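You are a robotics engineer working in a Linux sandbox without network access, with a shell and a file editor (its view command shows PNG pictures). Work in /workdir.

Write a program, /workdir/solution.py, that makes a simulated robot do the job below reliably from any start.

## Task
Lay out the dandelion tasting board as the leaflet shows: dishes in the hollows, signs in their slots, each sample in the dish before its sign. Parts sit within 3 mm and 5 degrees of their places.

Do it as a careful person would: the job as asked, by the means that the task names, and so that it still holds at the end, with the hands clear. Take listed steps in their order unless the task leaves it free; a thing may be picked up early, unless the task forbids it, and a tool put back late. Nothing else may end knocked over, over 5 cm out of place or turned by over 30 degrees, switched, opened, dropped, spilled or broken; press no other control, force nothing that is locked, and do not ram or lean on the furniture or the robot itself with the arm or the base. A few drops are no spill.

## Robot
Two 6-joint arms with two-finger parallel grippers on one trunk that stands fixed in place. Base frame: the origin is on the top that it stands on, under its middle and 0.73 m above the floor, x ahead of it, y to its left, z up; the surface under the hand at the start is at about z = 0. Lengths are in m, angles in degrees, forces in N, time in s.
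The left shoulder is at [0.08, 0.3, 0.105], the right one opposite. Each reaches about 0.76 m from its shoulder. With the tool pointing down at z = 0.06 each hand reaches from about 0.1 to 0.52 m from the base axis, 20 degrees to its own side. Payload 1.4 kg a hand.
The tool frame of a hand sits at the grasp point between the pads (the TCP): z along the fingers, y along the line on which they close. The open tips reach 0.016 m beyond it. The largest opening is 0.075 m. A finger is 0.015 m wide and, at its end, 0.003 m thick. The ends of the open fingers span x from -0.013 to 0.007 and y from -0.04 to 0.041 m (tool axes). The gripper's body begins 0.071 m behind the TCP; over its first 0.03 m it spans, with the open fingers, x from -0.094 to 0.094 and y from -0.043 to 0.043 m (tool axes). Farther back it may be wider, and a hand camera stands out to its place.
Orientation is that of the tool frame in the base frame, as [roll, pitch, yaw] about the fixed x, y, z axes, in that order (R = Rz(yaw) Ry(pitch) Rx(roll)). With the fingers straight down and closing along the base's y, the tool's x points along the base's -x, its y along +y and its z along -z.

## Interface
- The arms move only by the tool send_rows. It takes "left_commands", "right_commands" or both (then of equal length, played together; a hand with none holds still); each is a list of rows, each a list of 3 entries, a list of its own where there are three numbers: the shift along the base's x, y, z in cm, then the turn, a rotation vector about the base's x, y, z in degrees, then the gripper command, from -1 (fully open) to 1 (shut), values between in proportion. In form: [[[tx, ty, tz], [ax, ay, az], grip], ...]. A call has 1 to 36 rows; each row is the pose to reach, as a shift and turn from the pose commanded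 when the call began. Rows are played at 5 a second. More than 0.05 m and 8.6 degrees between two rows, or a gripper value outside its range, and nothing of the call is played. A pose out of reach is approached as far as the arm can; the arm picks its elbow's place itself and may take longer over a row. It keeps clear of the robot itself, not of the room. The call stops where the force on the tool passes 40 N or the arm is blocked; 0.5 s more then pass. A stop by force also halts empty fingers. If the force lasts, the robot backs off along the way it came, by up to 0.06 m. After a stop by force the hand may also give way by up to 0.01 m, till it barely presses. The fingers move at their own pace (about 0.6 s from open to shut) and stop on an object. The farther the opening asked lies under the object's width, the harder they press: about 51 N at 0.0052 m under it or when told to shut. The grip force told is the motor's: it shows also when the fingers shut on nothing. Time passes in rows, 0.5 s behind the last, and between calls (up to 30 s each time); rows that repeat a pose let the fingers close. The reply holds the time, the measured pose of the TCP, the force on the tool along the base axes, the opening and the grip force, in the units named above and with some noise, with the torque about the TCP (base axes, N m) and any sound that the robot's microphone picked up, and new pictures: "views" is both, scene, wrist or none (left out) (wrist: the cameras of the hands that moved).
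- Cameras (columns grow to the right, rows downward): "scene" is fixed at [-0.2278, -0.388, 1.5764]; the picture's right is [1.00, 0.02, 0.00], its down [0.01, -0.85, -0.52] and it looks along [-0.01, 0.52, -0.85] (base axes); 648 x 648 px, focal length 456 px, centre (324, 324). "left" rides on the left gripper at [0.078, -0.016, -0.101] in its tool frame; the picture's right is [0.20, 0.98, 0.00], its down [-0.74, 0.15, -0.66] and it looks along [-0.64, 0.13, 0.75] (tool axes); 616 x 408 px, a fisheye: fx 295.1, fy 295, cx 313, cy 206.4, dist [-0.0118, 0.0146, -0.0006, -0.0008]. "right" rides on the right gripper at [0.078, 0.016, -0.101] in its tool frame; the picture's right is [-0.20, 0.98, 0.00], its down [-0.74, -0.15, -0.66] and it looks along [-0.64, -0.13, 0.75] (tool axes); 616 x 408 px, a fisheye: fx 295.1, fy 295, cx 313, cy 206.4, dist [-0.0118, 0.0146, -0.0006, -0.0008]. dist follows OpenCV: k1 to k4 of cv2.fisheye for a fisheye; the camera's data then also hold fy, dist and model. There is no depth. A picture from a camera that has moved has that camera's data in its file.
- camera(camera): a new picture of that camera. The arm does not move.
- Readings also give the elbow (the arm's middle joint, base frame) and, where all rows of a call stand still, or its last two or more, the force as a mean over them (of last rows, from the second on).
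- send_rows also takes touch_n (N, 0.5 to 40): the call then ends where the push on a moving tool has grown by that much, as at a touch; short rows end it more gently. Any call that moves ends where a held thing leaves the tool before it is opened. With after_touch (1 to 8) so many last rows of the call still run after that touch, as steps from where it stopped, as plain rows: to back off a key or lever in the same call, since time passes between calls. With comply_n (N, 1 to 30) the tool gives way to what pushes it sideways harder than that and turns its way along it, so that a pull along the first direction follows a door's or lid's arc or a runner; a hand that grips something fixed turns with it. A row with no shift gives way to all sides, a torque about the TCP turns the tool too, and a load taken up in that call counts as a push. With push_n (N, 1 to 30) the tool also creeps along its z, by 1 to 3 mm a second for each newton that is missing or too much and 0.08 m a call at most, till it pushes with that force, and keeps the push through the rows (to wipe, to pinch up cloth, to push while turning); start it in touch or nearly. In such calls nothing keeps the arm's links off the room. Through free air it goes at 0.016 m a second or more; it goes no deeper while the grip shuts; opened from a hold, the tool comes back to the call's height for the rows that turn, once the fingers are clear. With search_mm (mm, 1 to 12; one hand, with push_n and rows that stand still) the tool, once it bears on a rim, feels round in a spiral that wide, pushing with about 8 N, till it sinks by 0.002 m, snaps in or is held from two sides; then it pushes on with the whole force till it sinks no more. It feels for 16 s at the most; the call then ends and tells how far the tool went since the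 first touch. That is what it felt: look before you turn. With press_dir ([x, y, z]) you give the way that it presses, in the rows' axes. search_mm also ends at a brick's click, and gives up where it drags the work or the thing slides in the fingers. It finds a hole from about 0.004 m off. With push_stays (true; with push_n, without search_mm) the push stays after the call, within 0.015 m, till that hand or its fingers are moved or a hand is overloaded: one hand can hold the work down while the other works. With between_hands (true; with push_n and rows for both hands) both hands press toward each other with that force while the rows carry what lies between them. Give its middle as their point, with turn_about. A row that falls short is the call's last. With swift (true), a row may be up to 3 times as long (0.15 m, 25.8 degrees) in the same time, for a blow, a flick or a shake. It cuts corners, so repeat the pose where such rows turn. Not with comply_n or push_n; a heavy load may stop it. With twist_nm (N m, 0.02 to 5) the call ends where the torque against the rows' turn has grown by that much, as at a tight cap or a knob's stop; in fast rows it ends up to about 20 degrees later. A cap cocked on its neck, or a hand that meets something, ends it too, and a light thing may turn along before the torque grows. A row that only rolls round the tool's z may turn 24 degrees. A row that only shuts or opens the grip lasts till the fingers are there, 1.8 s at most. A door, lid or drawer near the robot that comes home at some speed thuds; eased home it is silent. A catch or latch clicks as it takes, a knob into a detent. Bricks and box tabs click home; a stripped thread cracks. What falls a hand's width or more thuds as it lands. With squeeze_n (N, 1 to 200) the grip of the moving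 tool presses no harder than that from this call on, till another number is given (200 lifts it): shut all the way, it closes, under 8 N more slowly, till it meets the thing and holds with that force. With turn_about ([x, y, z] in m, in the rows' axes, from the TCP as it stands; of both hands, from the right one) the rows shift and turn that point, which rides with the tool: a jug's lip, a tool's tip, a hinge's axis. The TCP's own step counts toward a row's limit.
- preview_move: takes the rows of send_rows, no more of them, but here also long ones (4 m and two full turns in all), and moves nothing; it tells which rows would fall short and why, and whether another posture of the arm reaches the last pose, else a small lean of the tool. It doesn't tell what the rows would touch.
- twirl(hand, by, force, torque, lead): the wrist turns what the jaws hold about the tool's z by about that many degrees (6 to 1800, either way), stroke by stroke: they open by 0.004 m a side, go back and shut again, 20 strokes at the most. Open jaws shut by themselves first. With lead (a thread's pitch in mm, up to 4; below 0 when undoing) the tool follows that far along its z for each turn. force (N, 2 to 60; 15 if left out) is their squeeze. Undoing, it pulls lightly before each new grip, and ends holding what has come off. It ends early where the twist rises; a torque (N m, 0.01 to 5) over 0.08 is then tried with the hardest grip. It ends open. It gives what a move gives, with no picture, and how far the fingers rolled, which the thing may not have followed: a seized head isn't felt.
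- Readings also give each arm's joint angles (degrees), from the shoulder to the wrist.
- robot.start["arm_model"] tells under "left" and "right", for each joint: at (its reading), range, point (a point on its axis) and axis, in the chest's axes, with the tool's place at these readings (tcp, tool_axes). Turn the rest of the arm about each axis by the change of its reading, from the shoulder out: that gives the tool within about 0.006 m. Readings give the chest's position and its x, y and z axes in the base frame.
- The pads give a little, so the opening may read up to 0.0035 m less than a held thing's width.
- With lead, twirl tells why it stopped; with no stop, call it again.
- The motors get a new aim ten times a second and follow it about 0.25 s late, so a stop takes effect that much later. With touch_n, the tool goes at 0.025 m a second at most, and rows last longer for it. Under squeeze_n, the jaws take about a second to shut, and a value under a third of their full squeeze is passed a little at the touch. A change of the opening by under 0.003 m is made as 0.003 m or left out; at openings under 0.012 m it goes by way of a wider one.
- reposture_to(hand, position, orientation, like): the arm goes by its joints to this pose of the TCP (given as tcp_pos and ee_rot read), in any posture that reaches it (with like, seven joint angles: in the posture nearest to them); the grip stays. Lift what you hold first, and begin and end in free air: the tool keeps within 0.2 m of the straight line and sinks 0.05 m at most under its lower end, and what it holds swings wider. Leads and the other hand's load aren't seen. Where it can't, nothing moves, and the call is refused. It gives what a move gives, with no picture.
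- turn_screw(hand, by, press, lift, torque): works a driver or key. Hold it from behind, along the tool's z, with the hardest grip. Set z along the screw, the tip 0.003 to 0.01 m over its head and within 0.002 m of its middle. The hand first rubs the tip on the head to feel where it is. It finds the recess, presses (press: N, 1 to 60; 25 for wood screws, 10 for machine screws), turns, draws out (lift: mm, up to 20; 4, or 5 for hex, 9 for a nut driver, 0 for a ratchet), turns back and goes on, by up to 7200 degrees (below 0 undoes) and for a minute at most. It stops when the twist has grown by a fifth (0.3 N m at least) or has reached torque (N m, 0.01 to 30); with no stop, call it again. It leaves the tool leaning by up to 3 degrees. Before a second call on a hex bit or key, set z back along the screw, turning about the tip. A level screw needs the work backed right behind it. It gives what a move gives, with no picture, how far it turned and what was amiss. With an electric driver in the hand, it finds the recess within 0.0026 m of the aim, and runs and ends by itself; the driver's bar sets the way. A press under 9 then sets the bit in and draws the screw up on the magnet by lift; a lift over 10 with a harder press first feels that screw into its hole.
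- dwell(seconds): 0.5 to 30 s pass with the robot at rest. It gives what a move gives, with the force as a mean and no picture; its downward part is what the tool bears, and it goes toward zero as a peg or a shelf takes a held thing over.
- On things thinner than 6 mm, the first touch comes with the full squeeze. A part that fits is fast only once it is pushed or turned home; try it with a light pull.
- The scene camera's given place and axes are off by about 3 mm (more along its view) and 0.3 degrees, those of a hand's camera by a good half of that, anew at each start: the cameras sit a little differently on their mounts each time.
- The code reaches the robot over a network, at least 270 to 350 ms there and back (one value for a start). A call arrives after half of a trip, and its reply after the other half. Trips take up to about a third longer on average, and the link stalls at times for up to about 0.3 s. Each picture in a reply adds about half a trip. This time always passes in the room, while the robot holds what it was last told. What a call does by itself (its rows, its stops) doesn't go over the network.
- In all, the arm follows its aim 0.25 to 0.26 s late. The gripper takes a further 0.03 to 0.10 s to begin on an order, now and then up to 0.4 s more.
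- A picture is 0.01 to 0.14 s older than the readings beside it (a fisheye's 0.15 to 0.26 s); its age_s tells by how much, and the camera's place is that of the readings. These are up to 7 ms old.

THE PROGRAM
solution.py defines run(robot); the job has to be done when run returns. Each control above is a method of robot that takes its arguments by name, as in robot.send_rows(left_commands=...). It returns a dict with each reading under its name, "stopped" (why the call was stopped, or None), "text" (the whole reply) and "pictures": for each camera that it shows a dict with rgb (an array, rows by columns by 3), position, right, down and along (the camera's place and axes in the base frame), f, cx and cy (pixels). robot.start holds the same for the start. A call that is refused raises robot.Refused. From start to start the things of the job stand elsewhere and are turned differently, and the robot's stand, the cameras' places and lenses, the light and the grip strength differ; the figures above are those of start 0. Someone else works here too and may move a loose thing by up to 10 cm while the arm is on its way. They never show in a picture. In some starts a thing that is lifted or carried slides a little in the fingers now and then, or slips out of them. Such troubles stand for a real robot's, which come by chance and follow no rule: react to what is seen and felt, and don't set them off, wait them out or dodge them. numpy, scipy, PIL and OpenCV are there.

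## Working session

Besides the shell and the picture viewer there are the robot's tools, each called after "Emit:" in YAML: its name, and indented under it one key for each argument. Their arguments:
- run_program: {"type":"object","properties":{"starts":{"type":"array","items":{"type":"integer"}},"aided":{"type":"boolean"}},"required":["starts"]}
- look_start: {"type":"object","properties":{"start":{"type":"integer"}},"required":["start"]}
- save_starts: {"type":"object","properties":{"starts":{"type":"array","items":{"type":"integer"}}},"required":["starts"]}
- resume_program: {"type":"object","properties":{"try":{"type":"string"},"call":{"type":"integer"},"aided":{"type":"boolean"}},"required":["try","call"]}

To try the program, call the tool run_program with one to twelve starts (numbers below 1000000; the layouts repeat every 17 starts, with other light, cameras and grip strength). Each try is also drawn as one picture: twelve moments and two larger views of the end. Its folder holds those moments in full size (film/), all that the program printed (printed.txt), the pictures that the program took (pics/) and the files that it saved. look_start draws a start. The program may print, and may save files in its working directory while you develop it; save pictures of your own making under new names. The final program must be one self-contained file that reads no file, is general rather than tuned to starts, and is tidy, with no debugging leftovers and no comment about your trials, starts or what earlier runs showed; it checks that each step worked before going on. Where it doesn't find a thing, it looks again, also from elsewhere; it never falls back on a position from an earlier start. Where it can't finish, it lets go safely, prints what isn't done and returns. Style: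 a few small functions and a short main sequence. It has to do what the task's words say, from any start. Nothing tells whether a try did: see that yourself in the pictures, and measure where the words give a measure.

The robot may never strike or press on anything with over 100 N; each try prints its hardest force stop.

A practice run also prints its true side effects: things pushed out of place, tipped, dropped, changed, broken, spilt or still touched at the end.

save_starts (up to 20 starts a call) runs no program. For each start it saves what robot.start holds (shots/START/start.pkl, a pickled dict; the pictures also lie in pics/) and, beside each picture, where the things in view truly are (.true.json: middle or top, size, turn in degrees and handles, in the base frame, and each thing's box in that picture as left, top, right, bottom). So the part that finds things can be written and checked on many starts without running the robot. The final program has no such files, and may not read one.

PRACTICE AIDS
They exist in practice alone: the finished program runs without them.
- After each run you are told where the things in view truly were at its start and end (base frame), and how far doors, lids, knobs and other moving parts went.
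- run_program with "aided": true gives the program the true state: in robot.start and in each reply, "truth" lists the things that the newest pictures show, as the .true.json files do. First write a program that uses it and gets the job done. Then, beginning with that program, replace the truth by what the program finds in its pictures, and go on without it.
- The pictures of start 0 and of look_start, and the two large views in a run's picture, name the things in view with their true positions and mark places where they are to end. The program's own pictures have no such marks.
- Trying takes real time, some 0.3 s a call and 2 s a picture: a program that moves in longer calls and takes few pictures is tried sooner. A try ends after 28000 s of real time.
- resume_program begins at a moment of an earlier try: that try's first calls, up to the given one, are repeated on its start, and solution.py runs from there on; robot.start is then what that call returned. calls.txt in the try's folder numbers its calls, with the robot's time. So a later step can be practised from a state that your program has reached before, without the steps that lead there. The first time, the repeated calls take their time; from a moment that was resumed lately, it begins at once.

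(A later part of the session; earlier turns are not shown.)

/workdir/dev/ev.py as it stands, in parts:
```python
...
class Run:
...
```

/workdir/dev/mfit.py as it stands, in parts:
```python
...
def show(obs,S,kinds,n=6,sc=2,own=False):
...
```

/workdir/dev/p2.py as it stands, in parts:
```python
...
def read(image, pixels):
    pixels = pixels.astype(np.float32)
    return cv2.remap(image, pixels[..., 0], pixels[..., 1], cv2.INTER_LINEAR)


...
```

Emit:
run_program:
  starts: [124,125,126,131,121,130,120,122,132,133,134,129]
  aided: true

```text
start 124: the program ran to its end; ended at 1086 s after 310 calls; force stops 0; side effects: none; picture: runs/020_start124/film.png
truly, at the start (base frame, m): tasting board middle [0.357, 0.357, 0.013], turned -92.0 degrees; tasting dish middle [0.191, 0.602, 0.011], turned -96.0 degrees; lettuce sign middle [0.431, 0.065, 0.038], turned -112.0 degrees; lettuce heart middle [0.344, 0.046, 0.014], turned -1.0 degrees; tasting dish middle [0.202, 0.698, 0.011], turned -80.0 degrees; leaf sign middle [0.506, 0.099, 0.038], turned -112.0 degrees; tasting dish middle [0.393, 0.587, 0.011], turned -82.0 degrees; flower sign middle [0.483, 0.044, 0.038], turned -112.0 degrees; dandelion bloom middle [0.337, 0.11, 0.009], turned -88.0 degrees; tasting dish middle [0.405, 0.686, 0.011], turned -123.0 degrees; root sign middle [0.454, 0.121, 0.038], turned -112.0 degrees; root stick middle [0.226, 0.339, 0.01], turned 89.0 degrees; mill hopper middle [0.402, -0.205, 0.023], turned -90.0 degrees; tasting leaflet middle [0.577, 0.383, 0.133], turned -90.0 degrees; grounds drawer middle [0.248, -0.196, 0.024], turned -86.0 degrees; burr spindle middle [0.397, -0.505, 0.073], turned -90.0 degrees
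truly, at the end (base frame, m): tasting board middle [0.357, 0.357, 0.013], turned -92.0 degrees; tasting dish middle [0.335, 0.238, 0.031], turned -92.0 degrees; lettuce sign middle [0.421, 0.476, 0.042], turned -92.0 degrees; lettuce heart middle [0.342, 0.478, 0.038], turned -2.0 degrees; tasting dish middle [0.341, 0.398, 0.031], turned -92.0 degrees; leaf sign middle [0.421, 0.395, 0.042], turned -92.0 degrees; dandelion leaf sprig middle [0.34, 0.398, 0.034], turned -2.0 degrees; tasting dish middle [0.337, 0.318, 0.031], turned -92.0 degrees; flower sign middle [0.417, 0.316, 0.042], turned -91.0 degrees; dandelion bloom middle [0.337, 0.317, 0.033], turned 39.0 degrees; tasting dish middle [0.343, 0.478, 0.031], turned -92.0 degrees; root sign middle [0.414, 0.236, 0.042], turned -92.0 degrees; root stick middle [0.335, 0.238, 0.034], turned -1.0 degrees; mill hopper middle [0.402, -0.205, 0.023], turned -90.0 degrees; grounds drawer middle [0.248, -0.196, 0.024], turned -86.0 degrees; burr spindle middle [0.397, -0.505, 0.073], turned -90.0 degrees
[309] The board is laid out.
dis(0.2,0.3,z20,0d,t0) dis(-0.6,0.3,z20,0d,t0) dis(0.6,0.4,z20,0d,t0) dis(-0.2,0.4,z20,0d,t0) rooS(-0.4,1.1,z10,0d,t3) bloS(-0.2,1.1,z10,1d,t3) sprS(1.0,0.2,z10,0d,t0) letS(-1.8,1.2,z10,0d,t3) roo(0.2,0.3,z24,1d,t0) blo(-0.6,-0.7,z24,41d,t0) spr(-0.4,0.4,z24,0d,t0) let(-1.2,0.4,z24,0d,t0)
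calls 309 pics 177 cpu 122

start 125: the program ran to its end; ended at 991 s after 275 calls; force stops 0; side effects: none; picture: runs/020_start125/film.png
truly, at the start (base frame, m): tasting board middle [0.401, 0.326, 0.013], turned -95.0 degrees; tasting dish middle [0.225, 0.56, 0.011], turned -93.0 degrees; lettuce sign middle [0.404, 0.021, 0.038], turned -79.0 degrees; lettuce heart middle [0.157, 0.06, 0.014], turned -6.0 degrees; tasting dish middle [0.25, 0.653, 0.011], turned -73.0 degrees; leaf sign middle [0.447, 0.091, 0.038], turned -79.0 degrees; dandelion leaf sprig middle [0.23, 0.387, 0.01], turned -55.0 degrees; tasting dish middle [0.449, 0.551, 0.011], turned -88.0 degrees; flower sign middle [0.459, 0.032, 0.038], turned -79.0 degrees; dandelion bloom middle [0.254, 0.13, 0.009], turned -113.0 degrees; tasting dish middle [0.423, 0.647, 0.011], turned -102.0 degrees; root sign middle [0.392, 0.08, 0.038], turned -79.0 degrees; root stick middle [0.22, 0.244, 0.01], turned 101.0 degrees; mill hopper middle [0.452, -0.255, 0.023], turned -90.0 degrees; grounds drawer middle [0.298, -0.246, 0.024], turned -86.0 degrees; spindle cap middle [0.377, -0.135, 0.009], turned -90.0 degrees
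truly, at the end (base frame, m): tasting board middle [0.401, 0.326, 0.013], turned -95.0 degrees; tasting dish middle [0.373, 0.209, 0.031], turned -95.0 degrees; lettuce sign middle [0.473, 0.441, 0.042], turned -95.0 degrees; lettuce heart middle [0.393, 0.448, 0.038], turned -4.0 degrees; tasting dish middle [0.38, 0.288, 0.031], turned -95.0 degrees; leaf sign middle [0.467, 0.361, 0.042], turned -96.0 degrees; dandelion leaf sprig middle [0.387, 0.368, 0.034], turned -4.0 degrees; tasting dish middle [0.394, 0.448, 0.031], turned -95.0 degrees; flower sign middle [0.458, 0.282, 0.042], turned -95.0 degrees; dandelion bloom middle [0.38, 0.287, 0.033], turned 21.0 degrees; tasting dish middle [0.387, 0.368, 0.031], turned -94.0 degrees; root sign middle [0.453, 0.202, 0.042], turned -96.0 degrees; root stick middle [0.373, 0.208, 0.034], turned -5.0 degrees; mill hopper middle [0.452, -0.255, 0.023], turned -90.0 degrees; grounds drawer middle [0.298, -0.246, 0.024], turned -86.0 degrees; spindle cap middle [0.377, -0.135, 0.009], turned -90.0 degrees
[274] The board is laid out.
dis(0.3,1.0,z20,0d,t0) dis(0.4,0.3,z20,0d,t0) dis(0.4,0.6,z20,1d,t0) dis(0.4,0.9,z20,0d,t0) rooS(1.0,1.0,z10,-1d,t0) bloS(-1.0,1.1,z10,0d,t3) sprS(1.1,0.6,z10,-1d,t0) letS(0.1,0.8,z10,0d,t0) roo(0.4,0.0,z24,0d,t0) blo(0.5,-0.7,z24,26d,t0) spr(0.4,0.6,z24,1d,t0) let(-0.6,0.8,z24,1d,t0)
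calls 274 pics 159 cpu 117

start 126: the program ran to its end; ended at 1062 s after 298 calls; force stops 0; side effects: none; picture: runs/020_start126/film.png
truly, at the start (base frame, m): tasting board middle [0.389, 0.331, 0.013], turned -89.0 degrees; tasting dish middle [0.218, 0.532, 0.011], turned -108.0 degrees; lettuce sign middle [0.432, 0.028, 0.038], turned -65.0 degrees; lettuce heart middle [0.206, 0.056, 0.014], turned -6.0 degrees; tasting dish middle [0.242, 0.661, 0.011], turned -84.0 degrees; leaf sign middle [0.458, 0.106, 0.038], turned -65.0 degrees; dandelion leaf sprig middle [0.212, 0.361, 0.01], turned -55.0 degrees; tasting dish middle [0.431, 0.546, 0.011], turned -93.0 degrees; flower sign middle [0.483, 0.051, 0.038], turned -65.0 degrees; dandelion bloom middle [0.293, 0.046, 0.009], turned -64.0 degrees; tasting dish middle [0.397, 0.671, 0.011], turned -88.0 degrees; root sign middle [0.407, 0.082, 0.038], turned -65.0 degrees; root stick middle [0.247, 0.18, 0.01], turned 101.0 degrees; mill hopper middle [0.452, -0.255, 0.023], turned -90.0 degrees; grounds drawer middle [0.298, -0.246, 0.024], turned -86.0 degrees; spindle cap middle [0.377, -0.135, 0.009], turned -90.0 degrees
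truly, at the end (base frame, m): tasting board middle [0.389, 0.331, 0.013], turned -89.0 degrees; tasting dish middle [0.372, 0.211, 0.031], turned -90.0 degrees; lettuce sign middle [0.449, 0.452, 0.042], turned -90.0 degrees; lettuce heart middle [0.37, 0.451, 0.038], turned -1.0 degrees; tasting dish middle [0.371, 0.291, 0.031], turned -89.0 degrees; leaf sign middle [0.45, 0.372, 0.042], turned -90.0 degrees; dandelion leaf sprig middle [0.371, 0.371, 0.034], turned -2.0 degrees; tasting dish middle [0.37, 0.371, 0.031], turned -90.0 degrees; flower sign middle [0.451, 0.292, 0.042], turned -90.0 degrees; dandelion bloom middle [0.373, 0.292, 0.033], turned -111.0 degrees; tasting dish middle [0.37, 0.452, 0.031], turned -89.0 degrees; root sign middle [0.452, 0.212, 0.042], turned -90.0 degrees; root stick middle [0.372, 0.211, 0.034], turned 1.0 degrees; mill hopper middle [0.452, -0.255, 0.023], turned -90.0 degrees; grounds drawer middle [0.298, -0.246, 0.024], turned -86.0 degrees; spindle cap middle [0.377, -0.135, 0.009], turned -90.0 degrees
[297] The board is laid out.
dis(-1.1,0.3,z20,-1d,t0) dis(-0.7,0.3,z20,0d,t0) dis(-0.3,0.3,z20,-1d,t0) dis(1.1,1.3,z20,0d,t0) rooS(-0.7,-0.1,z10,-1d,t0) bloS(-0.3,-0.1,z10,-1d,t0) sprS(0.1,-0.1,z10,-1d,t0) letS(0.5,-0.1,z10,-1d,t0) roo(-1.1,0.3,z24,0d,t0) blo(1.3,1.3,z24,-112d,t0) spr(0.7,0.3,z24,-3d,t0) let(1.1,0.3,z24,-2d,t0)
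calls 297 pics 179 cpu 123

start 131: the program ran to its end; ended at 1374 s after 392 calls; force stops 0; side effects: none; picture: runs/020_start131/film.png
truly, at the start (base frame, m): tasting board middle [0.385, 0.225, 0.013], turned -91.0 degrees; tasting dish middle [0.188, 0.427, 0.011], turned -53.0 degrees; lettuce sign middle [0.493, -0.112, 0.038], turned -70.0 degrees; lettuce heart middle [0.157, 0.04, 0.014], turned 19.0 degrees; tasting dish middle [0.302, 0.527, 0.011], turned -83.0 degrees; leaf sign middle [0.525, -0.036, 0.038], turned -70.0 degrees; dandelion leaf sprig middle [0.254, 0.285, 0.01], turned -94.0 degrees; tasting dish middle [0.415, 0.443, 0.011], turned -90.0 degrees; flower sign middle [0.545, -0.092, 0.038], turned -70.0 degrees; dandelion bloom middle [0.284, -0.001, 0.009], turned -57.0 degrees; tasting dish middle [0.449, 0.521, 0.011], turned -97.0 degrees; root sign middle [0.472, -0.055, 0.038], turned -70.0 degrees; root stick middle [0.214, 0.155, 0.01], turned 103.0 degrees; mill hopper middle [0.452, -0.355, 0.023], turned -90.0 degrees; spindle cap middle [0.377, -0.235, 0.009], turned -90.0 degrees; grounds drawer middle [0.298, -0.346, 0.024], turned -86.0 degrees
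truly, at the end (base frame, m): tasting board middle [0.386, 0.225, 0.013], turned -91.0 degrees; tasting dish middle [0.364, 0.105, 0.031], turned -91.0 degrees; lettuce sign middle [0.45, 0.343, 0.042], turned -92.0 degrees; lettuce heart middle [0.371, 0.345, 0.038], turned -1.0 degrees; tasting dish middle [0.367, 0.185, 0.031], turned -91.0 degrees; leaf sign middle [0.448, 0.263, 0.042], turned -92.0 degrees; dandelion leaf sprig middle [0.368, 0.265, 0.034], turned -1.0 degrees; tasting dish middle [0.368, 0.266, 0.031], turned -91.0 degrees; flower sign middle [0.446, 0.183, 0.042], turned -91.0 degrees; dandelion bloom middle [0.367, 0.185, 0.033], turned -97.0 degrees; tasting dish middle [0.371, 0.345, 0.031], turned -92.0 degrees; root sign middle [0.443, 0.103, 0.042], turned -91.0 degrees; root stick middle [0.364, 0.105, 0.034], turned -2.0 degrees; mill hopper middle [0.452, -0.355, 0.023], turned -90.0 degrees; spindle cap middle [0.377, -0.235, 0.009], turned -90.0 degrees; grounds drawer middle [0.298, -0.346, 0.024], turned -86.0 degrees
[86] Trying again: the dish for the lettuce is no longer where it was
[391] The board is laid out.
dis(-1.9,-0.4,z20,0d,t0) dis(-0.3,-0.3,z20,0d,t0) dis(-0.7,0.7,z20,0d,t0) dis(0.9,-0.3,z20,-1d,t0) rooS(-2.5,-1.0,z10,0d,t3) bloS(-0.9,-0.9,z10,0d,t0) sprS(-0.3,-0.9,z10,-1d,t0) letS(0.3,-0.9,z10,-1d,t0) roo(-1.9,-0.4,z24,-1d,t0) blo(-0.3,-0.3,z24,-96d,t0) spr(-0.7,-0.3,z24,0d,t0) let(0.9,-0.3,z24,0d,t0)
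calls 391 pics 243 cpu 131

start 121: the program ran to its end; ended at 1057 s after 297 calls; force stops 0; side effects: none; picture: runs/020_start121/film.png
truly, at the start (base frame, m): tasting board middle [0.418, 0.208, 0.013], turned -91.0 degrees; tasting dish middle [0.191, 0.443, 0.011], turned -115.0 degrees; lettuce sign middle [0.439, -0.09, 0.038], turned -100.0 degrees; lettuce heart middle [0.168, 0.025, 0.014], turned 33.0 degrees; tasting dish middle [0.29, 0.556, 0.011], turned -80.0 degrees; leaf sign middle [0.505, -0.04, 0.038], turned -100.0 degrees; dandelion leaf sprig middle [0.266, 0.282, 0.01], turned -107.0 degrees; tasting dish middle [0.404, 0.436, 0.011], turned -97.0 degrees; flower sign middle [0.494, -0.099, 0.038], turned -100.0 degrees; dandelion bloom middle [0.274, 0.066, 0.009], turned -85.0 degrees; tasting dish middle [0.439, 0.551, 0.011], turned -124.0 degrees; root sign middle [0.45, -0.031, 0.038], turned -100.0 degrees; root stick middle [0.209, 0.155, 0.01], turned 69.0 degrees; mill hopper middle [0.452, -0.355, 0.023], turned -90.0 degrees; spindle cap middle [0.377, -0.235, 0.009], turned -90.0 degrees; grounds drawer middle [0.298, -0.346, 0.024], turned -86.0 degrees
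truly, at the end (base frame, m): tasting board middle [0.418, 0.208, 0.013], turned -91.0 degrees; tasting dish middle [0.397, 0.087, 0.031], turned -91.0 degrees; lettuce sign middle [0.481, 0.327, 0.042], turned -91.0 degrees; lettuce heart middle [0.402, 0.328, 0.038], turned -1.0 degrees; tasting dish middle [0.399, 0.168, 0.031], turned -91.0 degrees; leaf sign middle [0.48, 0.246, 0.042], turned -91.0 degrees; dandelion leaf sprig middle [0.399, 0.248, 0.034], turned -2.0 degrees; tasting dish middle [0.4, 0.248, 0.031], turned -91.0 degrees; flower sign middle [0.478, 0.166, 0.042], turned -91.0 degrees; dandelion bloom middle [0.4, 0.168, 0.033], turned -134.0 degrees; tasting dish middle [0.402, 0.329, 0.031], turned 89.0 degrees; root sign middle [0.477, 0.087, 0.042], turned -91.0 degrees; root stick middle [0.397, 0.087, 0.034], turned -1.0 degrees; mill hopper middle [0.452, -0.355, 0.023], turned -90.0 degrees; spindle cap middle [0.377, -0.235, 0.009], turned -90.0 degrees; grounds drawer middle [0.298, -0.346, 0.024], turned -86.0 degrees
[296] The board is laid out.
dis(-0.9,-1.3,z20,0d,t0) dis(-0.3,-0.3,z20,0d,t0) dis(-0.7,-0.3,z20,0d,t0) dis(-0.1,0.7,z20,0d,t0) rooS(-0.5,0.0,z10,0d,t0) bloS(-0.9,-0.9,z10,0d,t0) sprS(-0.3,-0.9,z10,0d,t0) letS(-0.7,0.1,z10,0d,t3) roo(-0.9,-1.3,z24,0d,t0) blo(0.7,-0.3,z24,-133d,t0) spr(-1.7,-0.3,z24,-1d,t0) let(-0.1,-0.3,z24,0d,t0)
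calls 296 pics 179 cpu 122

start 130: the program ran to its end; ended at 1095 s after 310 calls; force stops 0; side effects: none; picture: runs/020_start130/film.png
truly, at the start (base frame, m): tasting board middle [0.399, 0.362, 0.013], turned -92.0 degrees; tasting dish middle [0.306, 0.596, 0.011], turned -82.0 degrees; lettuce sign middle [0.431, 0.032, 0.038], turned -65.0 degrees; lettuce heart middle [0.236, 0.042, 0.014], turned -12.0 degrees; tasting dish middle [0.303, 0.708, 0.011], turned -128.0 degrees; leaf sign middle [0.457, 0.11, 0.038], turned -65.0 degrees; dandelion leaf sprig middle [0.237, 0.459, 0.01], turned -120.0 degrees; tasting dish middle [0.433, 0.59, 0.011], turned -92.0 degrees; flower sign middle [0.482, 0.056, 0.038], turned -65.0 degrees; tasting dish middle [0.551, 0.674, 0.011], turned -86.0 degrees; root sign middle [0.406, 0.087, 0.038], turned -65.0 degrees; root stick middle [0.248, 0.248, 0.01], turned 88.0 degrees; mill hopper middle [0.452, -0.205, 0.023], turned -90.0 degrees; grounds drawer middle [0.298, -0.196, 0.024], turned -86.0 degrees; burr spindle middle [0.447, -0.505, 0.073], turned -90.0 degrees; spindle holder middle [0.447, -0.505, 0.01], turned -90.0 degrees
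truly, at the end (base frame, m): tasting board middle [0.399, 0.362, 0.013], turned -92.0 degrees; tasting dish middle [0.376, 0.243, 0.031], turned -93.0 degrees; lettuce sign middle [0.465, 0.48, 0.042], turned -92.0 degrees; lettuce heart middle [0.387, 0.483, 0.038], turned -3.0 degrees; tasting dish middle [0.379, 0.323, 0.031], turned -92.0 degrees; leaf sign middle [0.462, 0.4, 0.042], turned -92.0 degrees; dandelion leaf sprig middle [0.382, 0.403, 0.034], turned -2.0 degrees; tasting dish middle [0.383, 0.403, 0.031], turned -92.0 degrees; flower sign middle [0.459, 0.32, 0.042], turned -92.0 degrees; dandelion bloom middle [0.38, 0.322, 0.033], turned 60.0 degrees; tasting dish middle [0.385, 0.483, 0.031], turned -93.0 degrees; root sign middle [0.456, 0.24, 0.042], turned -93.0 degrees; root stick middle [0.376, 0.243, 0.034], turned -3.0 degrees; mill hopper middle [0.452, -0.205, 0.023], turned -90.0 degrees; grounds drawer middle [0.298, -0.196, 0.024], turned -86.0 degrees; burr spindle middle [0.447, -0.505, 0.073], turned -90.0 degrees
[309] The board is laid out.
dis(-0.8,0.3,z20,-1d,t0) dis(-0.6,0.3,z20,0d,t0) dis(0.6,0.4,z20,0d,t0) dis(-0.2,0.4,z20,-1d,t0) rooS(-0.4,0.1,z10,-1d,t0) bloS(-0.2,0.1,z10,0d,t0) sprS(0.0,0.2,z10,0d,t0) letS(0.2,0.2,z10,0d,t0) roo(-0.8,0.3,z24,-1d,t0) blo(0.4,-0.6,z24,62d,t0) spr(-0.4,0.4,z24,0d,t0) let(1.8,0.5,z24,-1d,t0)
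calls 309 pics 175 cpu 122

start 120: the program ran to its end; ended at 998 s after 292 calls; force stops 0; side effects: none; picture: runs/020_start120/film.png
truly, at the start (base frame, m): tasting board middle [0.428, 0.309, 0.013], turned -86.0 degrees; tasting dish middle [0.284, 0.55, 0.011], turned -91.0 degrees; lettuce sign middle [0.419, 0.025, 0.038], turned -99.0 degrees; lettuce heart middle [0.334, 0.024, 0.014], turned -19.0 degrees; tasting dish middle [0.253, 0.646, 0.011], turned -94.0 degrees; leaf sign middle [0.484, 0.076, 0.038], turned -99.0 degrees; dandelion leaf sprig middle [0.263, 0.37, 0.01], turned -108.0 degrees; tasting dish middle [0.409, 0.545, 0.011], turned -71.0 degrees; flower sign middle [0.475, 0.017, 0.038], turned -99.0 degrees; dandelion bloom middle [0.24, 0.121, 0.009], turned -116.0 degrees; tasting dish middle [0.551, 0.603, 0.011], turned -85.0 degrees; root sign middle [0.428, 0.085, 0.038], turned -99.0 degrees; root stick middle [0.281, 0.207, 0.01], turned 95.0 degrees; mill hopper middle [0.452, -0.255, 0.023], turned -90.0 degrees; grounds drawer middle [0.298, -0.246, 0.024], turned -86.0 degrees; spindle cap middle [0.377, -0.135, 0.009], turned -90.0 degrees
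truly, at the end (base frame, m): tasting board middle [0.428, 0.309, 0.013], turned -86.0 degrees; tasting dish middle [0.418, 0.188, 0.031], turned -87.0 degrees; lettuce sign middle [0.48, 0.433, 0.042], turned -86.0 degrees; lettuce heart middle [0.402, 0.427, 0.038], turned 1.0 degrees; tasting dish middle [0.412, 0.267, 0.031], turned -87.0 degrees; leaf sign middle [0.487, 0.353, 0.042], turned -88.0 degrees; dandelion leaf sprig middle [0.405, 0.348, 0.034], turned 5.0 degrees; tasting dish middle [0.407, 0.348, 0.031], turned -86.0 degrees; flower sign middle [0.492, 0.273, 0.042], turned -87.0 degrees; dandelion bloom middle [0.413, 0.269, 0.033], turned -157.0 degrees; tasting dish middle [0.402, 0.428, 0.031], turned -87.0 degrees; root sign middle [0.497, 0.193, 0.042], turned -87.0 degrees; root stick middle [0.418, 0.188, 0.034], turned 3.0 degrees; mill hopper middle [0.452, -0.255, 0.023], turned -90.0 degrees; grounds drawer middle [0.298, -0.246, 0.024], turned -86.0 degrees; spindle cap middle [0.377, -0.135, 0.009], turned -90.0 degrees
[291] The board is laid out.
dis(-0.4,-0.0,z20,-1d,t0) dis(-0.9,-0.8,z20,-1d,t0) dis(-0.2,0.4,z20,0d,t0) dis(0.4,0.5,z20,-1d,t0) rooS(-0.9,-0.5,z10,-1d,t0) bloS(-0.3,-0.4,z10,-1d,t0) sprS(0.3,-0.2,z10,-2d,t0) letS(-1.1,0.1,z10,0d,t3) roo(-0.4,-0.0,z24,-1d,t0) blo(0.2,1.1,z24,-161d,t0) spr(-2.2,0.5,z24,1d,t0) let(0.3,-0.5,z24,-3d,t0)
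calls 291 pics 168 cpu 124

start 122: the program ran to its end; ended at 1003 s after 278 calls; force stops 0; side effects: none; picture: runs/020_start122/film.png
truly, at the start (base frame, m): tasting board middle [0.362, 0.366, 0.013], turned -94.0 degrees; tasting dish middle [0.232, 0.602, 0.011], turned -96.0 degrees; lettuce sign middle [0.383, 0.054, 0.038], turned -74.0 degrees; lettuce heart middle [0.261, 0.032, 0.014], turned -35.0 degrees; tasting dish middle [0.17, 0.705, 0.011], turned -58.0 degrees; leaf sign middle [0.42, 0.127, 0.038], turned -74.0 degrees; dandelion leaf sprig middle [0.177, 0.386, 0.01], turned -57.0 degrees; tasting dish middle [0.395, 0.599, 0.011], turned -90.0 degrees; flower sign middle [0.436, 0.069, 0.038], turned -74.0 degrees; tasting dish middle [0.432, 0.681, 0.011], turned -80.0 degrees; root sign middle [0.366, 0.111, 0.038], turned -74.0 degrees; root stick middle [0.201, 0.227, 0.01], turned 82.0 degrees; mill hopper middle [0.402, -0.205, 0.023], turned -90.0 degrees; tasting leaflet middle [0.578, 0.371, 0.133], turned -91.0 degrees; grounds drawer middle [0.248, -0.196, 0.024], turned -86.0 degrees; burr spindle middle [0.397, -0.505, 0.073], turned -90.0 degrees
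truly, at the end (base frame, m): tasting board middle [0.362, 0.366, 0.013], turned -94.0 degrees; tasting dish middle [0.335, 0.248, 0.031], turned -94.0 degrees; lettuce sign middle [0.433, 0.481, 0.042], turned -95.0 degrees; lettuce heart middle [0.354, 0.487, 0.038], turned -4.0 degrees; tasting dish middle [0.346, 0.408, 0.031], turned -94.0 degrees; leaf sign middle [0.427, 0.402, 0.042], turned -96.0 degrees; dandelion leaf sprig middle [0.346, 0.406, 0.034], turned -4.0 degrees; tasting dish middle [0.341, 0.327, 0.031], turned -94.0 degrees; flower sign middle [0.42, 0.321, 0.042], turned -94.0 degrees; dandelion bloom middle [0.34, 0.327, 0.033], turned 22.0 degrees; tasting dish middle [0.354, 0.488, 0.031], turned -94.0 degrees; root sign middle [0.415, 0.242, 0.042], turned -95.0 degrees; root stick middle [0.336, 0.247, 0.034], turned -4.0 degrees; mill hopper middle [0.402, -0.205, 0.023], turned -90.0 degrees; grounds drawer middle [0.248, -0.196, 0.024], turned -86.0 degrees; burr spindle middle [0.397, -0.505, 0.073], turned -90.0 degrees
[277] The board is laid out.
dis(-0.7,0.4,z20,0d,t0) dis(-0.2,-0.4,z20,0d,t0) dis(-0.9,0.8,z20,0d,t0) dis(1.5,1.1,z20,0d,t0) rooS(-0.1,-0.0,z10,-1d,t0) bloS(-0.6,-0.8,z10,0d,t3) sprS(0.7,0.4,z10,-2d,t0) letS(1.2,-0.3,z10,-1d,t0) roo(0.4,-0.5,z24,0d,t0) blo(-1.2,-0.4,z24,26d,t0) spr(-0.8,-1.2,z24,0d,t0) let(1.6,0.1,z24,0d,t0)
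calls 277 pics 163 cpu 117

start 132: the program ran to its end; ended at 1234 s after 372 calls; force stops 0; side effects: none; picture: runs/020_start132/film.png
truly, at the start (base frame, m): tasting board middle [0.426, 0.321, 0.013], turned -90.0 degrees; tasting dish middle [0.197, 0.527, 0.011], turned -116.0 degrees; lettuce sign middle [0.384, 0.041, 0.038], turned -102.0 degrees; lettuce heart middle [0.237, 0.032, 0.014], turned -8.0 degrees; tasting dish middle [0.266, 0.626, 0.011], turned -84.0 degrees; leaf sign middle [0.452, 0.088, 0.038], turned -102.0 degrees; dandelion leaf sprig middle [0.303, 0.455, 0.01], turned -93.0 degrees; tasting dish middle [0.431, 0.551, 0.011], turned -78.0 degrees; flower sign middle [0.439, 0.029, 0.038], turned -102.0 degrees; dandelion bloom middle [0.227, 0.197, 0.009], turned -99.0 degrees; tasting dish middle [0.521, 0.633, 0.011], turned -86.0 degrees; root sign middle [0.397, 0.1, 0.038], turned -102.0 degrees; root stick middle [0.288, 0.221, 0.01], turned 73.0 degrees; mill hopper middle [0.452, -0.255, 0.023], turned -90.0 degrees; grounds drawer middle [0.298, -0.246, 0.024], turned -86.0 degrees; spindle cap middle [0.377, -0.135, 0.009], turned -90.0 degrees
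truly, at the end (base frame, m): tasting board middle [0.426, 0.321, 0.013], turned -90.0 degrees; tasting dish middle [0.408, 0.281, 0.031], turned -90.0 degrees; lettuce sign middle [0.488, 0.441, 0.042], turned -90.0 degrees; lettuce heart middle [0.408, 0.441, 0.038], turned -1.0 degrees; tasting dish middle [0.407, 0.201, 0.031], turned -90.0 degrees; leaf sign middle [0.486, 0.361, 0.042], turned -90.0 degrees; dandelion leaf sprig middle [0.405, 0.36, 0.034], turned 2.0 degrees; tasting dish middle [0.407, 0.362, 0.031], turned -90.0 degrees; flower sign middle [0.488, 0.281, 0.042], turned -90.0 degrees; dandelion bloom middle [0.409, 0.28, 0.033], turned -156.0 degrees; tasting dish middle [0.407, 0.441, 0.031], turned -91.0 degrees; root sign middle [0.486, 0.201, 0.042], turned -90.0 degrees; root stick middle [0.408, 0.2, 0.034], turned 0.0 degrees; mill hopper middle [0.452, -0.255, 0.023], turned -90.0 degrees; grounds drawer middle [0.298, -0.246, 0.024], turned -86.0 degrees; spindle cap middle [0.377, -0.135, 0.009], turned -90.0 degrees
[253] Trying again: the fingers do not get down beside the sprig
[262] Trying again: the fingers do not get down beside the sprig
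[271] Trying again: the fingers do not get down beside the sprig
[371] The board is laid out.
dis(-1.0,0.0,z20,0d,t0) dis(-0.0,0.0,z20,0d,t0) dis(-1.0,1.0,z20,0d,t0) dis(-1.0,0.0,z20,-1d,t0) rooS(-1.6,0.0,z10,0d,t3) bloS(0.4,0.0,z10,0d,t0) sprS(-1.6,-0.0,z10,0d,t3) letS(0.4,0.0,z10,0d,t0) roo(-0.0,-1.0,z24,0d,t0) blo(1.0,-1.0,z24,-156d,t0) spr(-3.0,-1.0,z24,2d,t0) let(-0.0,0.0,z24,-1d,t0)
calls 371 pics 217 cpu 131

start 133: the simulator could not run this start; take another

start 134: the program ran to its end; ended at 1060 s after 302 calls; force stops 0; side effects: none; picture: runs/020_start134/film.png
truly, at the start (base frame, m): tasting board middle [0.393, 0.376, 0.013], turned -90.0 degrees; tasting dish middle [0.178, 0.565, 0.011], turned -84.0 degrees; lettuce sign middle [0.432, 0.022, 0.038], turned -70.0 degrees; lettuce heart middle [0.291, 0.035, 0.014], turned 26.0 degrees; tasting dish middle [0.294, 0.655, 0.011], turned -106.0 degrees; leaf sign middle [0.464, 0.098, 0.038], turned -70.0 degrees; dandelion leaf sprig middle [0.19, 0.424, 0.01], turned -52.0 degrees; tasting dish middle [0.464, 0.606, 0.011], turned -83.0 degrees; flower sign middle [0.485, 0.042, 0.038], turned -70.0 degrees; dandelion bloom middle [0.284, 0.12, 0.009], turned -122.0 degrees; tasting dish middle [0.516, 0.71, 0.011], turned -58.0 degrees; root sign middle [0.412, 0.079, 0.038], turned -70.0 degrees; root stick middle [0.261, 0.323, 0.01], turned 83.0 degrees; mill hopper middle [0.452, -0.205, 0.023], turned -90.0 degrees; grounds drawer middle [0.298, -0.196, 0.024], turned -86.0 degrees; burr spindle middle [0.447, -0.505, 0.073], turned -90.0 degrees
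truly, at the end (base frame, m): tasting board middle [0.393, 0.376, 0.013], turned -90.0 degrees; tasting dish middle [0.374, 0.257, 0.031], turned -90.0 degrees; lettuce sign middle [0.455, 0.496, 0.042], turned -91.0 degrees; lettuce heart middle [0.375, 0.498, 0.038], turned 0.0 degrees; tasting dish middle [0.375, 0.337, 0.031], turned -90.0 degrees; leaf sign middle [0.455, 0.417, 0.042], turned -90.0 degrees; dandelion leaf sprig middle [0.374, 0.416, 0.034], turned 1.0 degrees; tasting dish middle [0.376, 0.417, 0.031], turned -90.0 degrees; flower sign middle [0.455, 0.337, 0.042], turned -90.0 degrees; dandelion bloom middle [0.376, 0.336, 0.033], turned 11.0 degrees; tasting dish middle [0.375, 0.497, 0.031], turned -90.0 degrees; root sign middle [0.454, 0.256, 0.042], turned -90.0 degrees; root stick middle [0.375, 0.256, 0.034], turned 0.0 degrees; mill hopper middle [0.452, -0.205, 0.023], turned -90.0 degrees; grounds drawer middle [0.298, -0.196, 0.024], turned -86.0 degrees; burr spindle middle [0.447, -0.505, 0.073], turned -90.0 degrees
[301] The board is laid out.
dis(-1.0,1.0,z20,0d,t0) dis(-0.0,1.0,z20,0d,t0) dis(1.0,1.0,z20,0d,t0) dis(-0.0,1.0,z20,0d,t0) rooS(-0.6,0.0,z10,0d,t3) bloS(0.4,1.0,z10,0d,t0) sprS(0.4,1.0,z10,0d,t0) letS(0.4,0.0,z10,-1d,t0) roo(-0.0,0.0,z24,0d,t0) blo(1.0,0.0,z24,11d,t0) spr(-1.0,-0.0,z24,1d,t0) let(-0.0,2.0,z24,0d,t0)
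calls 301 pics 179 cpu 122

start 129: the program ran to its end; ended at 1013 s after 292 calls; force stops 0; side effects: none; picture: runs/020_start129/film.png
truly, at the start (base frame, m): tasting board middle [0.393, 0.368, 0.013], turned -94.0 degrees; tasting dish middle [0.294, 0.607, 0.011], turned -90.0 degrees; lettuce sign middle [0.399, 0.025, 0.038], turned -92.0 degrees; tasting dish middle [0.305, 0.687, 0.011], turned -105.0 degrees; leaf sign middle [0.457, 0.083, 0.038], turned -92.0 degrees; dandelion leaf sprig middle [0.231, 0.448, 0.01], turned -55.0 degrees; tasting dish middle [0.423, 0.593, 0.011], turned -87.0 degrees; flower sign middle [0.455, 0.023, 0.038], turned -92.0 degrees; dandelion bloom middle [0.311, 0.084, 0.009], turned -102.0 degrees; tasting dish middle [0.469, 0.712, 0.011], turned -70.0 degrees; root sign middle [0.401, 0.085, 0.038], turned -92.0 degrees; root stick middle [0.226, 0.324, 0.01], turned 90.0 degrees; mill hopper middle [0.452, -0.205, 0.023], turned -90.0 degrees; grounds drawer middle [0.298, -0.196, 0.024], turned -86.0 degrees; burr spindle middle [0.447, -0.505, 0.073], turned -90.0 degrees; tasting leaflet middle [0.612, 0.387, 0.133], turned -88.0 degrees
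truly, at the end (base frame, m): tasting board middle [0.393, 0.368, 0.013], turned -94.0 degrees; tasting dish middle [0.367, 0.25, 0.031], turned -94.0 degrees; lettuce sign middle [0.462, 0.483, 0.042], turned -94.0 degrees; lettuce heart middle [0.384, 0.489, 0.038], turned -4.0 degrees; tasting dish middle [0.372, 0.33, 0.031], turned -94.0 degrees; leaf sign middle [0.458, 0.403, 0.042], turned -95.0 degrees; dandelion leaf sprig middle [0.378, 0.408, 0.034], turned -4.0 degrees; tasting dish middle [0.377, 0.409, 0.031], turned -94.0 degrees; flower sign middle [0.453, 0.324, 0.042], turned -94.0 degrees; dandelion bloom middle [0.372, 0.329, 0.033], turned 43.0 degrees; tasting dish middle [0.384, 0.49, 0.031], turned -94.0 degrees; root sign middle [0.445, 0.244, 0.042], turned -94.0 degrees; root stick middle [0.366, 0.249, 0.034], turned -4.0 degrees; mill hopper middle [0.452, -0.205, 0.023], turned -90.0 degrees; grounds drawer middle [0.298, -0.196, 0.024], turned -86.0 degrees; burr spindle middle [0.447, -0.505, 0.073], turned -90.0 degrees
[291] The board is laid out.
dis(0.3,0.5,z20,0d,t0) dis(-0.3,0.6,z20,0d,t0) dis(-0.8,-0.2,z20,0d,t0) dis(0.5,1.1,z20,0d,t0) rooS(-1.1,-0.1,z10,0d,t3) bloS(1.3,0.3,z10,0d,t0) sprS(0.8,-0.6,z10,-1d,t0) letS(-0.8,-0.5,z10,0d,t3) roo(-0.6,-0.6,z24,0d,t0) blo(-0.2,-0.4,z24,47d,t0) spr(0.2,-1.1,z24,0d,t0) let(0.6,0.1,z24,0d,t0)
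calls 291 pics 169 cpu 121
```

```bash
cd /workdir/dev; cat evl.py; cat lg.py; ls ../runs/020_start133 2>/dev/null; python3 lg.py 020_start132 228 320
```

```text
exec(open('/workdir/dev/ev.py').read().replace("__name__=='__main__'","0"))
exec(open('/workdir/dev/evl.py').read())
def brief(R,lo,hi,keep=('refit','slid')):
    L={}
    for e in R.ev:
        c=e['call']
        if not lo<=c<=hi: continue
        k=e['kind']; o=L.setdefault(c,[])
        if k=='call':
            r=e['reply']; w=[x for x in e['who'] if x not in('play','_r','call','run','lay','attempt','travel','swing','settle','slide')]
            o.append('/'.join(w[-2:]))
            if 'left_opening' in r: o.append('op%.1f'%(r['left_opening']*1000)+(' g%.0f'%r['left_grip_force'] if r['left_grip_force']>1 else '')+(' F%.0f'%norm(r['left_wrist_force']) if norm(r['left_wrist_force'])>3.5 else '')+(' STOP' if r['stopped'] else '')+(' SHORT' if 'out of reach' in r['text'] else '')+(' HEARD' if 'heard' in r['text'] or 'sound' in r['text'] else ''))
        if k=='reach': o.append('miss%s z%.0f'%(str((e['miss']*1000).round(1)).replace('  ',' '),e['goal'][2,3]*1000)+(' sag%.1f'%np.degrees(np.abs(e['sag']).max()) if np.abs(e['sag']).max()>rad(1.2) else ''))
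        if k=='print': o.append('PRINT '+e['text'][:60])
        if k=='lay': o.append('LAY '+e['name'])
        if k=='fit' and e['who'] in keep and e['pic']==c and sum('<' in x for x in o)<1:
            t=R.truth(c,e['shape'],e['pose']); x=''
            if t:
                m=apply(e['pose'],(0,0,SHP[e['shape']].high[2]/2)); x='e%s y%.0f t%s/%.0f'%(str(((m-t['centre'])*1000).round().astype(int)).replace('  ',' '),(heading(e['pose'])-t['yaw']-(0 if e['shape'] in SAMPLES else 90)+180)%360-180,t.get('tilt'),np.degrees(np.arccos(min(1,e['pose'][2,2]))))
            o.append('<%.2f %s>'%(e['support'],x))
    for c,o in L.items(): print(c,*o)
if __name__=='__main__':
    R=Run(sys.argv[1]); a=[int(v) for v in sys.argv[2:]]
    for lo,hi in zip(a[::2],a[1::2]): brief(R,lo,hi); print()
pics
printed.txt
solution.py
228 allows/grip op49.7
229 plan/allows
230 plan/allows
231 take_hold/go op49.7 <0.85 e[-1 4 -1] y-2 t0/0>
232 move/take_hold op49.7 miss[-0.3 -0.3 -0.7] z55 <0.88 e[-1 5 -1] y-2 t0/0>
233 move/take_hold op49.7 miss[ 0.1 -0.3 -0.1] z23 <0.86 e[-2 6 -1] y-2 t0/0>
234 take_hold/grip op30.0 g10
235 take_hold/look op27.7 g7 <0.70 e[-2 9 -1] y-6 t0/0>
236 carry_to/rise op27.7 g7
237 carry_to/rise op27.7 g7
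238 carry_to/go op27.7 g8
239 carry_to/go op27.7 g7 <0.93 e[ 3 1 -2] y-5 t1/1>
240 move/carry_to op27.7 g6 miss[-0.2 -0.8 -0.3] z77 <0.89 e[ 3 0 -2] y-6 t0/0>
241 carry_to/hover op27.7 g6 miss[-0.  1.2 -0.3] z70 <0.85 e[ 4 1 -2] y-5 t1/0>
242 carry_to/hover op27.7 g7 miss[0.7 0.7 0.2] z50 <0.82 e[ 4 1 -1] y-5 t0/0>
243 carry_to/hover op27.7 g7 miss[-0.4 0.3 0.7] z49 <0.80 e[ 4 1 -2] y-5 t0/0>
244 let_go/grip op30.7
245 let_go/rise op30.7
246 let_go/rise op30.7
247 find/go op74.9 <0.97 e[-1 1 -1] y-1 t0/0>
248 allows/grip op49.8
249 plan/allows
250 plan/allows
251 take_hold/go op49.8 <0.99 e[-1 1 -1] y-1 t0/0>
252 move/take_hold op49.8 miss[ 0.4 -0.4 0.3] z81 <0.91 e[ 0 1 -1] y-1 t0/0>
253 move/take_hold op50.0 F5 miss[-0.9 0.3 10.5] z49 <0.87 e[ 1 2 -1] y-1 t0/0> PRINT Trying again: the fingers do not get down beside the sprig
254 let_go/rise op49.8
255 let_go/rise op49.8
256 find/go op74.9 <0.99 e[ 0 1 -1] y-1 t0/0>
257 allows/grip op51.0
258 plan/allows
259 plan/allows
260 take_hold/go op51.0 <0.97 e[-1 1 -1] y-1 t0/0>
261 move/take_hold op51.0 miss[ 0.3 -0.2 -4. ] z81 <0.96 e[ 0 1 -1] y-1 t0/0>
262 move/take_hold op51.0 F5 miss[-0.4 0.5 11.1] z49 <0.89 e[ 1 2 -1] y-1 t0/0> PRINT Trying again: the fingers do not get down beside the sprig
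263 let_go/rise op51.0
264 let_go/rise op51.0
265 find/go op75.0 <0.98 e[ 0 1 -1] y-1 t0/0>
266 allows/grip op51.0
267 plan/allows
268 plan/allows
269 take_hold/go op51.0 <0.95 e[ 2 -1 -1] y-2 t0/0>
270 move/take_hold op51.0 miss[-2. -0.5 -1. ] z81 <0.89 e[ 2 1 -1] y-1 t0/0>
271 move/take_hold op51.0 F5 miss[ 0.7 0.9 11.9] z49 <0.89 e[ 2 2 -1] y-2 t0/0> PRINT Trying again: the fingers do not get down beside the sprig
272 let_go/rise op51.0
273 let_go/rise op51.0
274 find/go op75.0 <0.97 e[-1 2 -1] y-1 t0/0> LAY lettuce
275 find/go op75.0 <1.00 e[-5 1 0] y-1 t0/0>
276 allows/grip op54.0
277 plan/allows
278 plan/allows
279 take_hold/go op54.0 <1.00 e[-5 1 0] y-1 t0/0>
280 move/take_hold op54.0 miss[ 0.4 -0.6 -4. ] z58 <0.99 e[-4 1 1] y-0 t0/0>
281 move/take_hold op54.0 miss[-0.2 -0.4 0.8] z26 <0.97 e[-4 1 1] y-0 t0/0>
282 take_hold/grip op33.9 g4
283 take_hold/look op33.9 g4 <0.97 e[-3 1 1] y-0 t0/0>
284 carry_to/rise op33.9 g4
285 carry_to/rise op33.9 g4
286 carry_to/go op33.9 g4 <0.91 e[ 1 2 -2] y-0 t0/1>
287 move/carry_to op33.9 g4 miss[-0.1 -0.8 0.8] z82 <0.96 e[ 0 2 -1] y-0 t1/1>
288 carry_to/hover op33.9 g5 miss[-0.2 -0.1 0.1] z74 <0.97 e[ 0 1 -1] y-1 t2/0>
289 carry_to/hover op33.9 g4 miss[-1.1 -0.1 -1.9] z57 <0.87 e[1 2 0] y-0 t2/1>
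290 carry_to/hover op33.9 g5 miss[0.1 0.2 0.1] z56 <0.91 e[0 2 0] y-1 t2/0>
291 let_go/grip op37.0
292 let_go/rise op37.0
293 let_go/rise op37.0
294 find/go op74.9 <0.96 e[-1 1 1] y-0 t0/0> LAY root
295 find/go op74.9 <0.79 e[-2 2 0] y-1 t0/0>
296 allows/grip op40.9
297 plan/allows
298 plan/allows
299 take_hold/go op40.9 <0.96 e[-2 2 0] y-1 t0/0>
300 move/take_hold op40.9 miss[ 0.3 -0.4 0.1] z54 <0.92 e[-1 1 0] y-1 t0/0>
301 move/take_hold op40.9 miss[0.6 0.5 0.6] z22 <0.81 e[0 2 0] y-1 t0/0>
302 take_hold/grip op19.7 g4
303 take_hold/look op19.7 g4 <0.83 e[-1 1 0] y-0 t0/0>
304 carry_to/rise op19.7 g5
305 carry_to/rise op19.7 g5
306 carry_to/go op19.7 g5 <0.91 e[-1 1 0] y-1 t0/1>
307 move/carry_to op19.7 g5 miss[-1. -0.6 0.8] z76 <0.86 e[-3 0 0] y-1 t1/1>
308 carry_to/hover op19.6 g5 miss[ 1.8 -0.  0.1] z69 <0.89 e[-2 1 0] y-1 t0/0>
309 carry_to/hover op19.6 g4 miss[-0.9 0.3 -1. ] z68 <0.84 e[-2 0 1] y-1 t1/1>
310 carry_to/hover op19.6 g4 miss[-0.2 1. -1.7] z68 <0.88 e[-2 0 1] y-1 t0/0>
311 carry_to/hover op19.6 g5 miss[ 0.1 0.7 -0.2] z68 <0.89 e[-2 0 1] y-1 t1/0>
312 carry_to/hover op19.6 g4 miss[-0.3 -0.4 0.3] z49 <0.88 e[-2 0 0] y-1 t1/0>
313 carry_to/hover op19.6 g5 miss[ 1.  0.3 -0.4] z48 <0.83 e[-2 0 1] y-1 t1/0>
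314 carry_to/hover op19.6 g4 miss[ 0.7 -0.4 0. ] z48 <0.84 e[-2 0 1] y-1 t1/1>
315 let_go/grip op22.5
316 let_go/rise op22.5
317 let_go/rise op22.5
318 find/go op75.0 <0.92 e[-2 1 0] y-0 t0/0> LAY bloom
319 find/go op75.0 <1.00 e[-3 1 0] y153 t0/0>
320 allows/grip op57.1
```

```bash
cd /workdir/dev; cat ev.py; cat ../runs/020_start133/printed.txt; ls ../runs/020_start133/pics | wc -l;  ls ../runs/020_start133/pics | tail -3
```

```text
exec(open('/workdir/dev/off.py').read())
SHP={'board':BOARD,'dish':DISH,'fingers':FINGERS,**{k+' sign':v for k,v in SIGNS.items()},**SAMPLES}
TN={'tasting board':'board','tasting dish':'dish','root sign':'root sign','flower sign':'bloom sign','leaf sign':'sprig sign','lettuce sign':'lettuce sign','lettuce heart':'lettuce','root stick':'root','dandelion leaf sprig':'sprig','dandelion bloom':'bloom'}
class Run:
    def __init__(s,name):
        name=sorted(glob.glob(f'/workdir/runs/{name}*'),key=len)[0]; s.name=name
        s.D=pickle.load(open(name+'/ev.pkl','rb')); s.ev=s.D['ev']; s.a=A(s.D['state']); s.pics={e['call']:e for e in s.ev if e['kind']=='pic'}
    def file(s,c):
        F=sorted((f for f in glob.glob(s.name+'/pics/*_left.png')),key=lambda f:int(os.path.basename(f).split('_')[0]))[1:]; L=[e['call'] for e in s.ev if e['kind']=='call' and e.get('pic')] or list(s.pics); return F[L.index(c)]
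    def pic(s,c):
        e=s.pics[c]; p=s.a.pic(dict(q=e['q'],opening=e['opening'],view={**e['view'],'rgb':cv2.imdecode(e['view']['rgb'],1) if e['view']['rgb'] is not None else cv2.imread(s.file(c))[:,:,::-1].copy()})); p.id=c; return p
    def truth(s,c,shape,near):
        T=[t for t in s.pics[c]['truth'] or () if TN.get(t['name'])==shape]
        return min(T,key=lambda t:norm(np.array(t['centre'][:2])-near[:2,3]),default=None)
    def log(s,lo=0,hi=9999,fits=True,calls=False):
        for e in s.ev:
            if not lo<=e['call']<=hi: continue
            k=e['kind']
            if k=='lay': print(e['call'],'LAY',e['name'])
            if k=='print': print(e['call'],'PRINT',e['text'])
            if k=='reach': print(e['call'],'  settle',e.get('who'),e['miss']*1000,'goal',e['goal'][:3,3]*1000,'tilt %.0f'%np.degrees(np.arccos(-e['goal'][2,2])))
            if k=='call' and (calls or e['reply']['stopped'] or 'heard' in e['reply']['text'] or 'grip' in e['who']):
                r=e['reply']; print(e['call'],'   call',e['n'],'/'.join(e['who'][-4:-1]),np.array(r['left_tcp_pos'])*1000,'F',r['left_wrist_force'],'op',r['left_opening'],r['left_grip_force'],r['stopped'] or '')
            if k=='fit' and e['who'] not in ('<listcomp>','<genexpr>','mount_error','sightings') and e['pic']==e['call'] and fits:
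                t=s.truth(e['pic'],e['shape'],e['pose']); x=''
                if t:
                    c=apply(e['pose'],(0,0,SHP[e['shape']].high[2]/2)); x='err %s %.1f tilt %s/%.1f'%((c-t['centre'])*1000,(heading(e['pose'])-t['yaw']-(0 if e['shape'] in SAMPLES else 90)+90)%180-90,t.get('tilt'),np.degrees(np.arccos(min(1,e['pose'][2,2]))))
                print(e['call'],'  fit',e['who'],e['shape'],'s%.2f n%d'%(e['support'],e['count']),'moved',err(e['start'],e['pose']).round(1),x)
    def show(s,calls,sc=1,crop=None,n=3):
        ims=[]
        for c in calls:
            p=s.pic(c); F=[e for e in s.ev if e['kind']=='fit' and e['pic']==c and e['shape']!='fingers']
            im=overlay(p,[(SHP[e['shape']],e['pose'],(255,0,255) if e['shape']!='board' else (0,255,255)) for e in F],sc,None)
            if crop: x,y,w,h=[int(v*sc) for v in crop]; im=im[y:y+h,x:x+w].copy()
            cv2.putText(im,str(c),(3,14),0,.5,(255,255,0),1); ims.append(im)
        sheet(ims,n)
if __name__=='__main__' and len(sys.argv)>1:
    R=Run(sys.argv[1]); R.log(*[int(v) for v in sys.argv[2:]])
[24] Trying again: the dish for the root is no longer where it was
80
074_left.png
078_left.json
078_left.png
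```

```bash
cd /workdir/dev; python3 -c "
exec(open('evl.py').read())
R=Run('020_start132'); R.show([227,233,235,240,242,247],2.2,(200,90,230,200),3)
"
```

```text
(no output)
```

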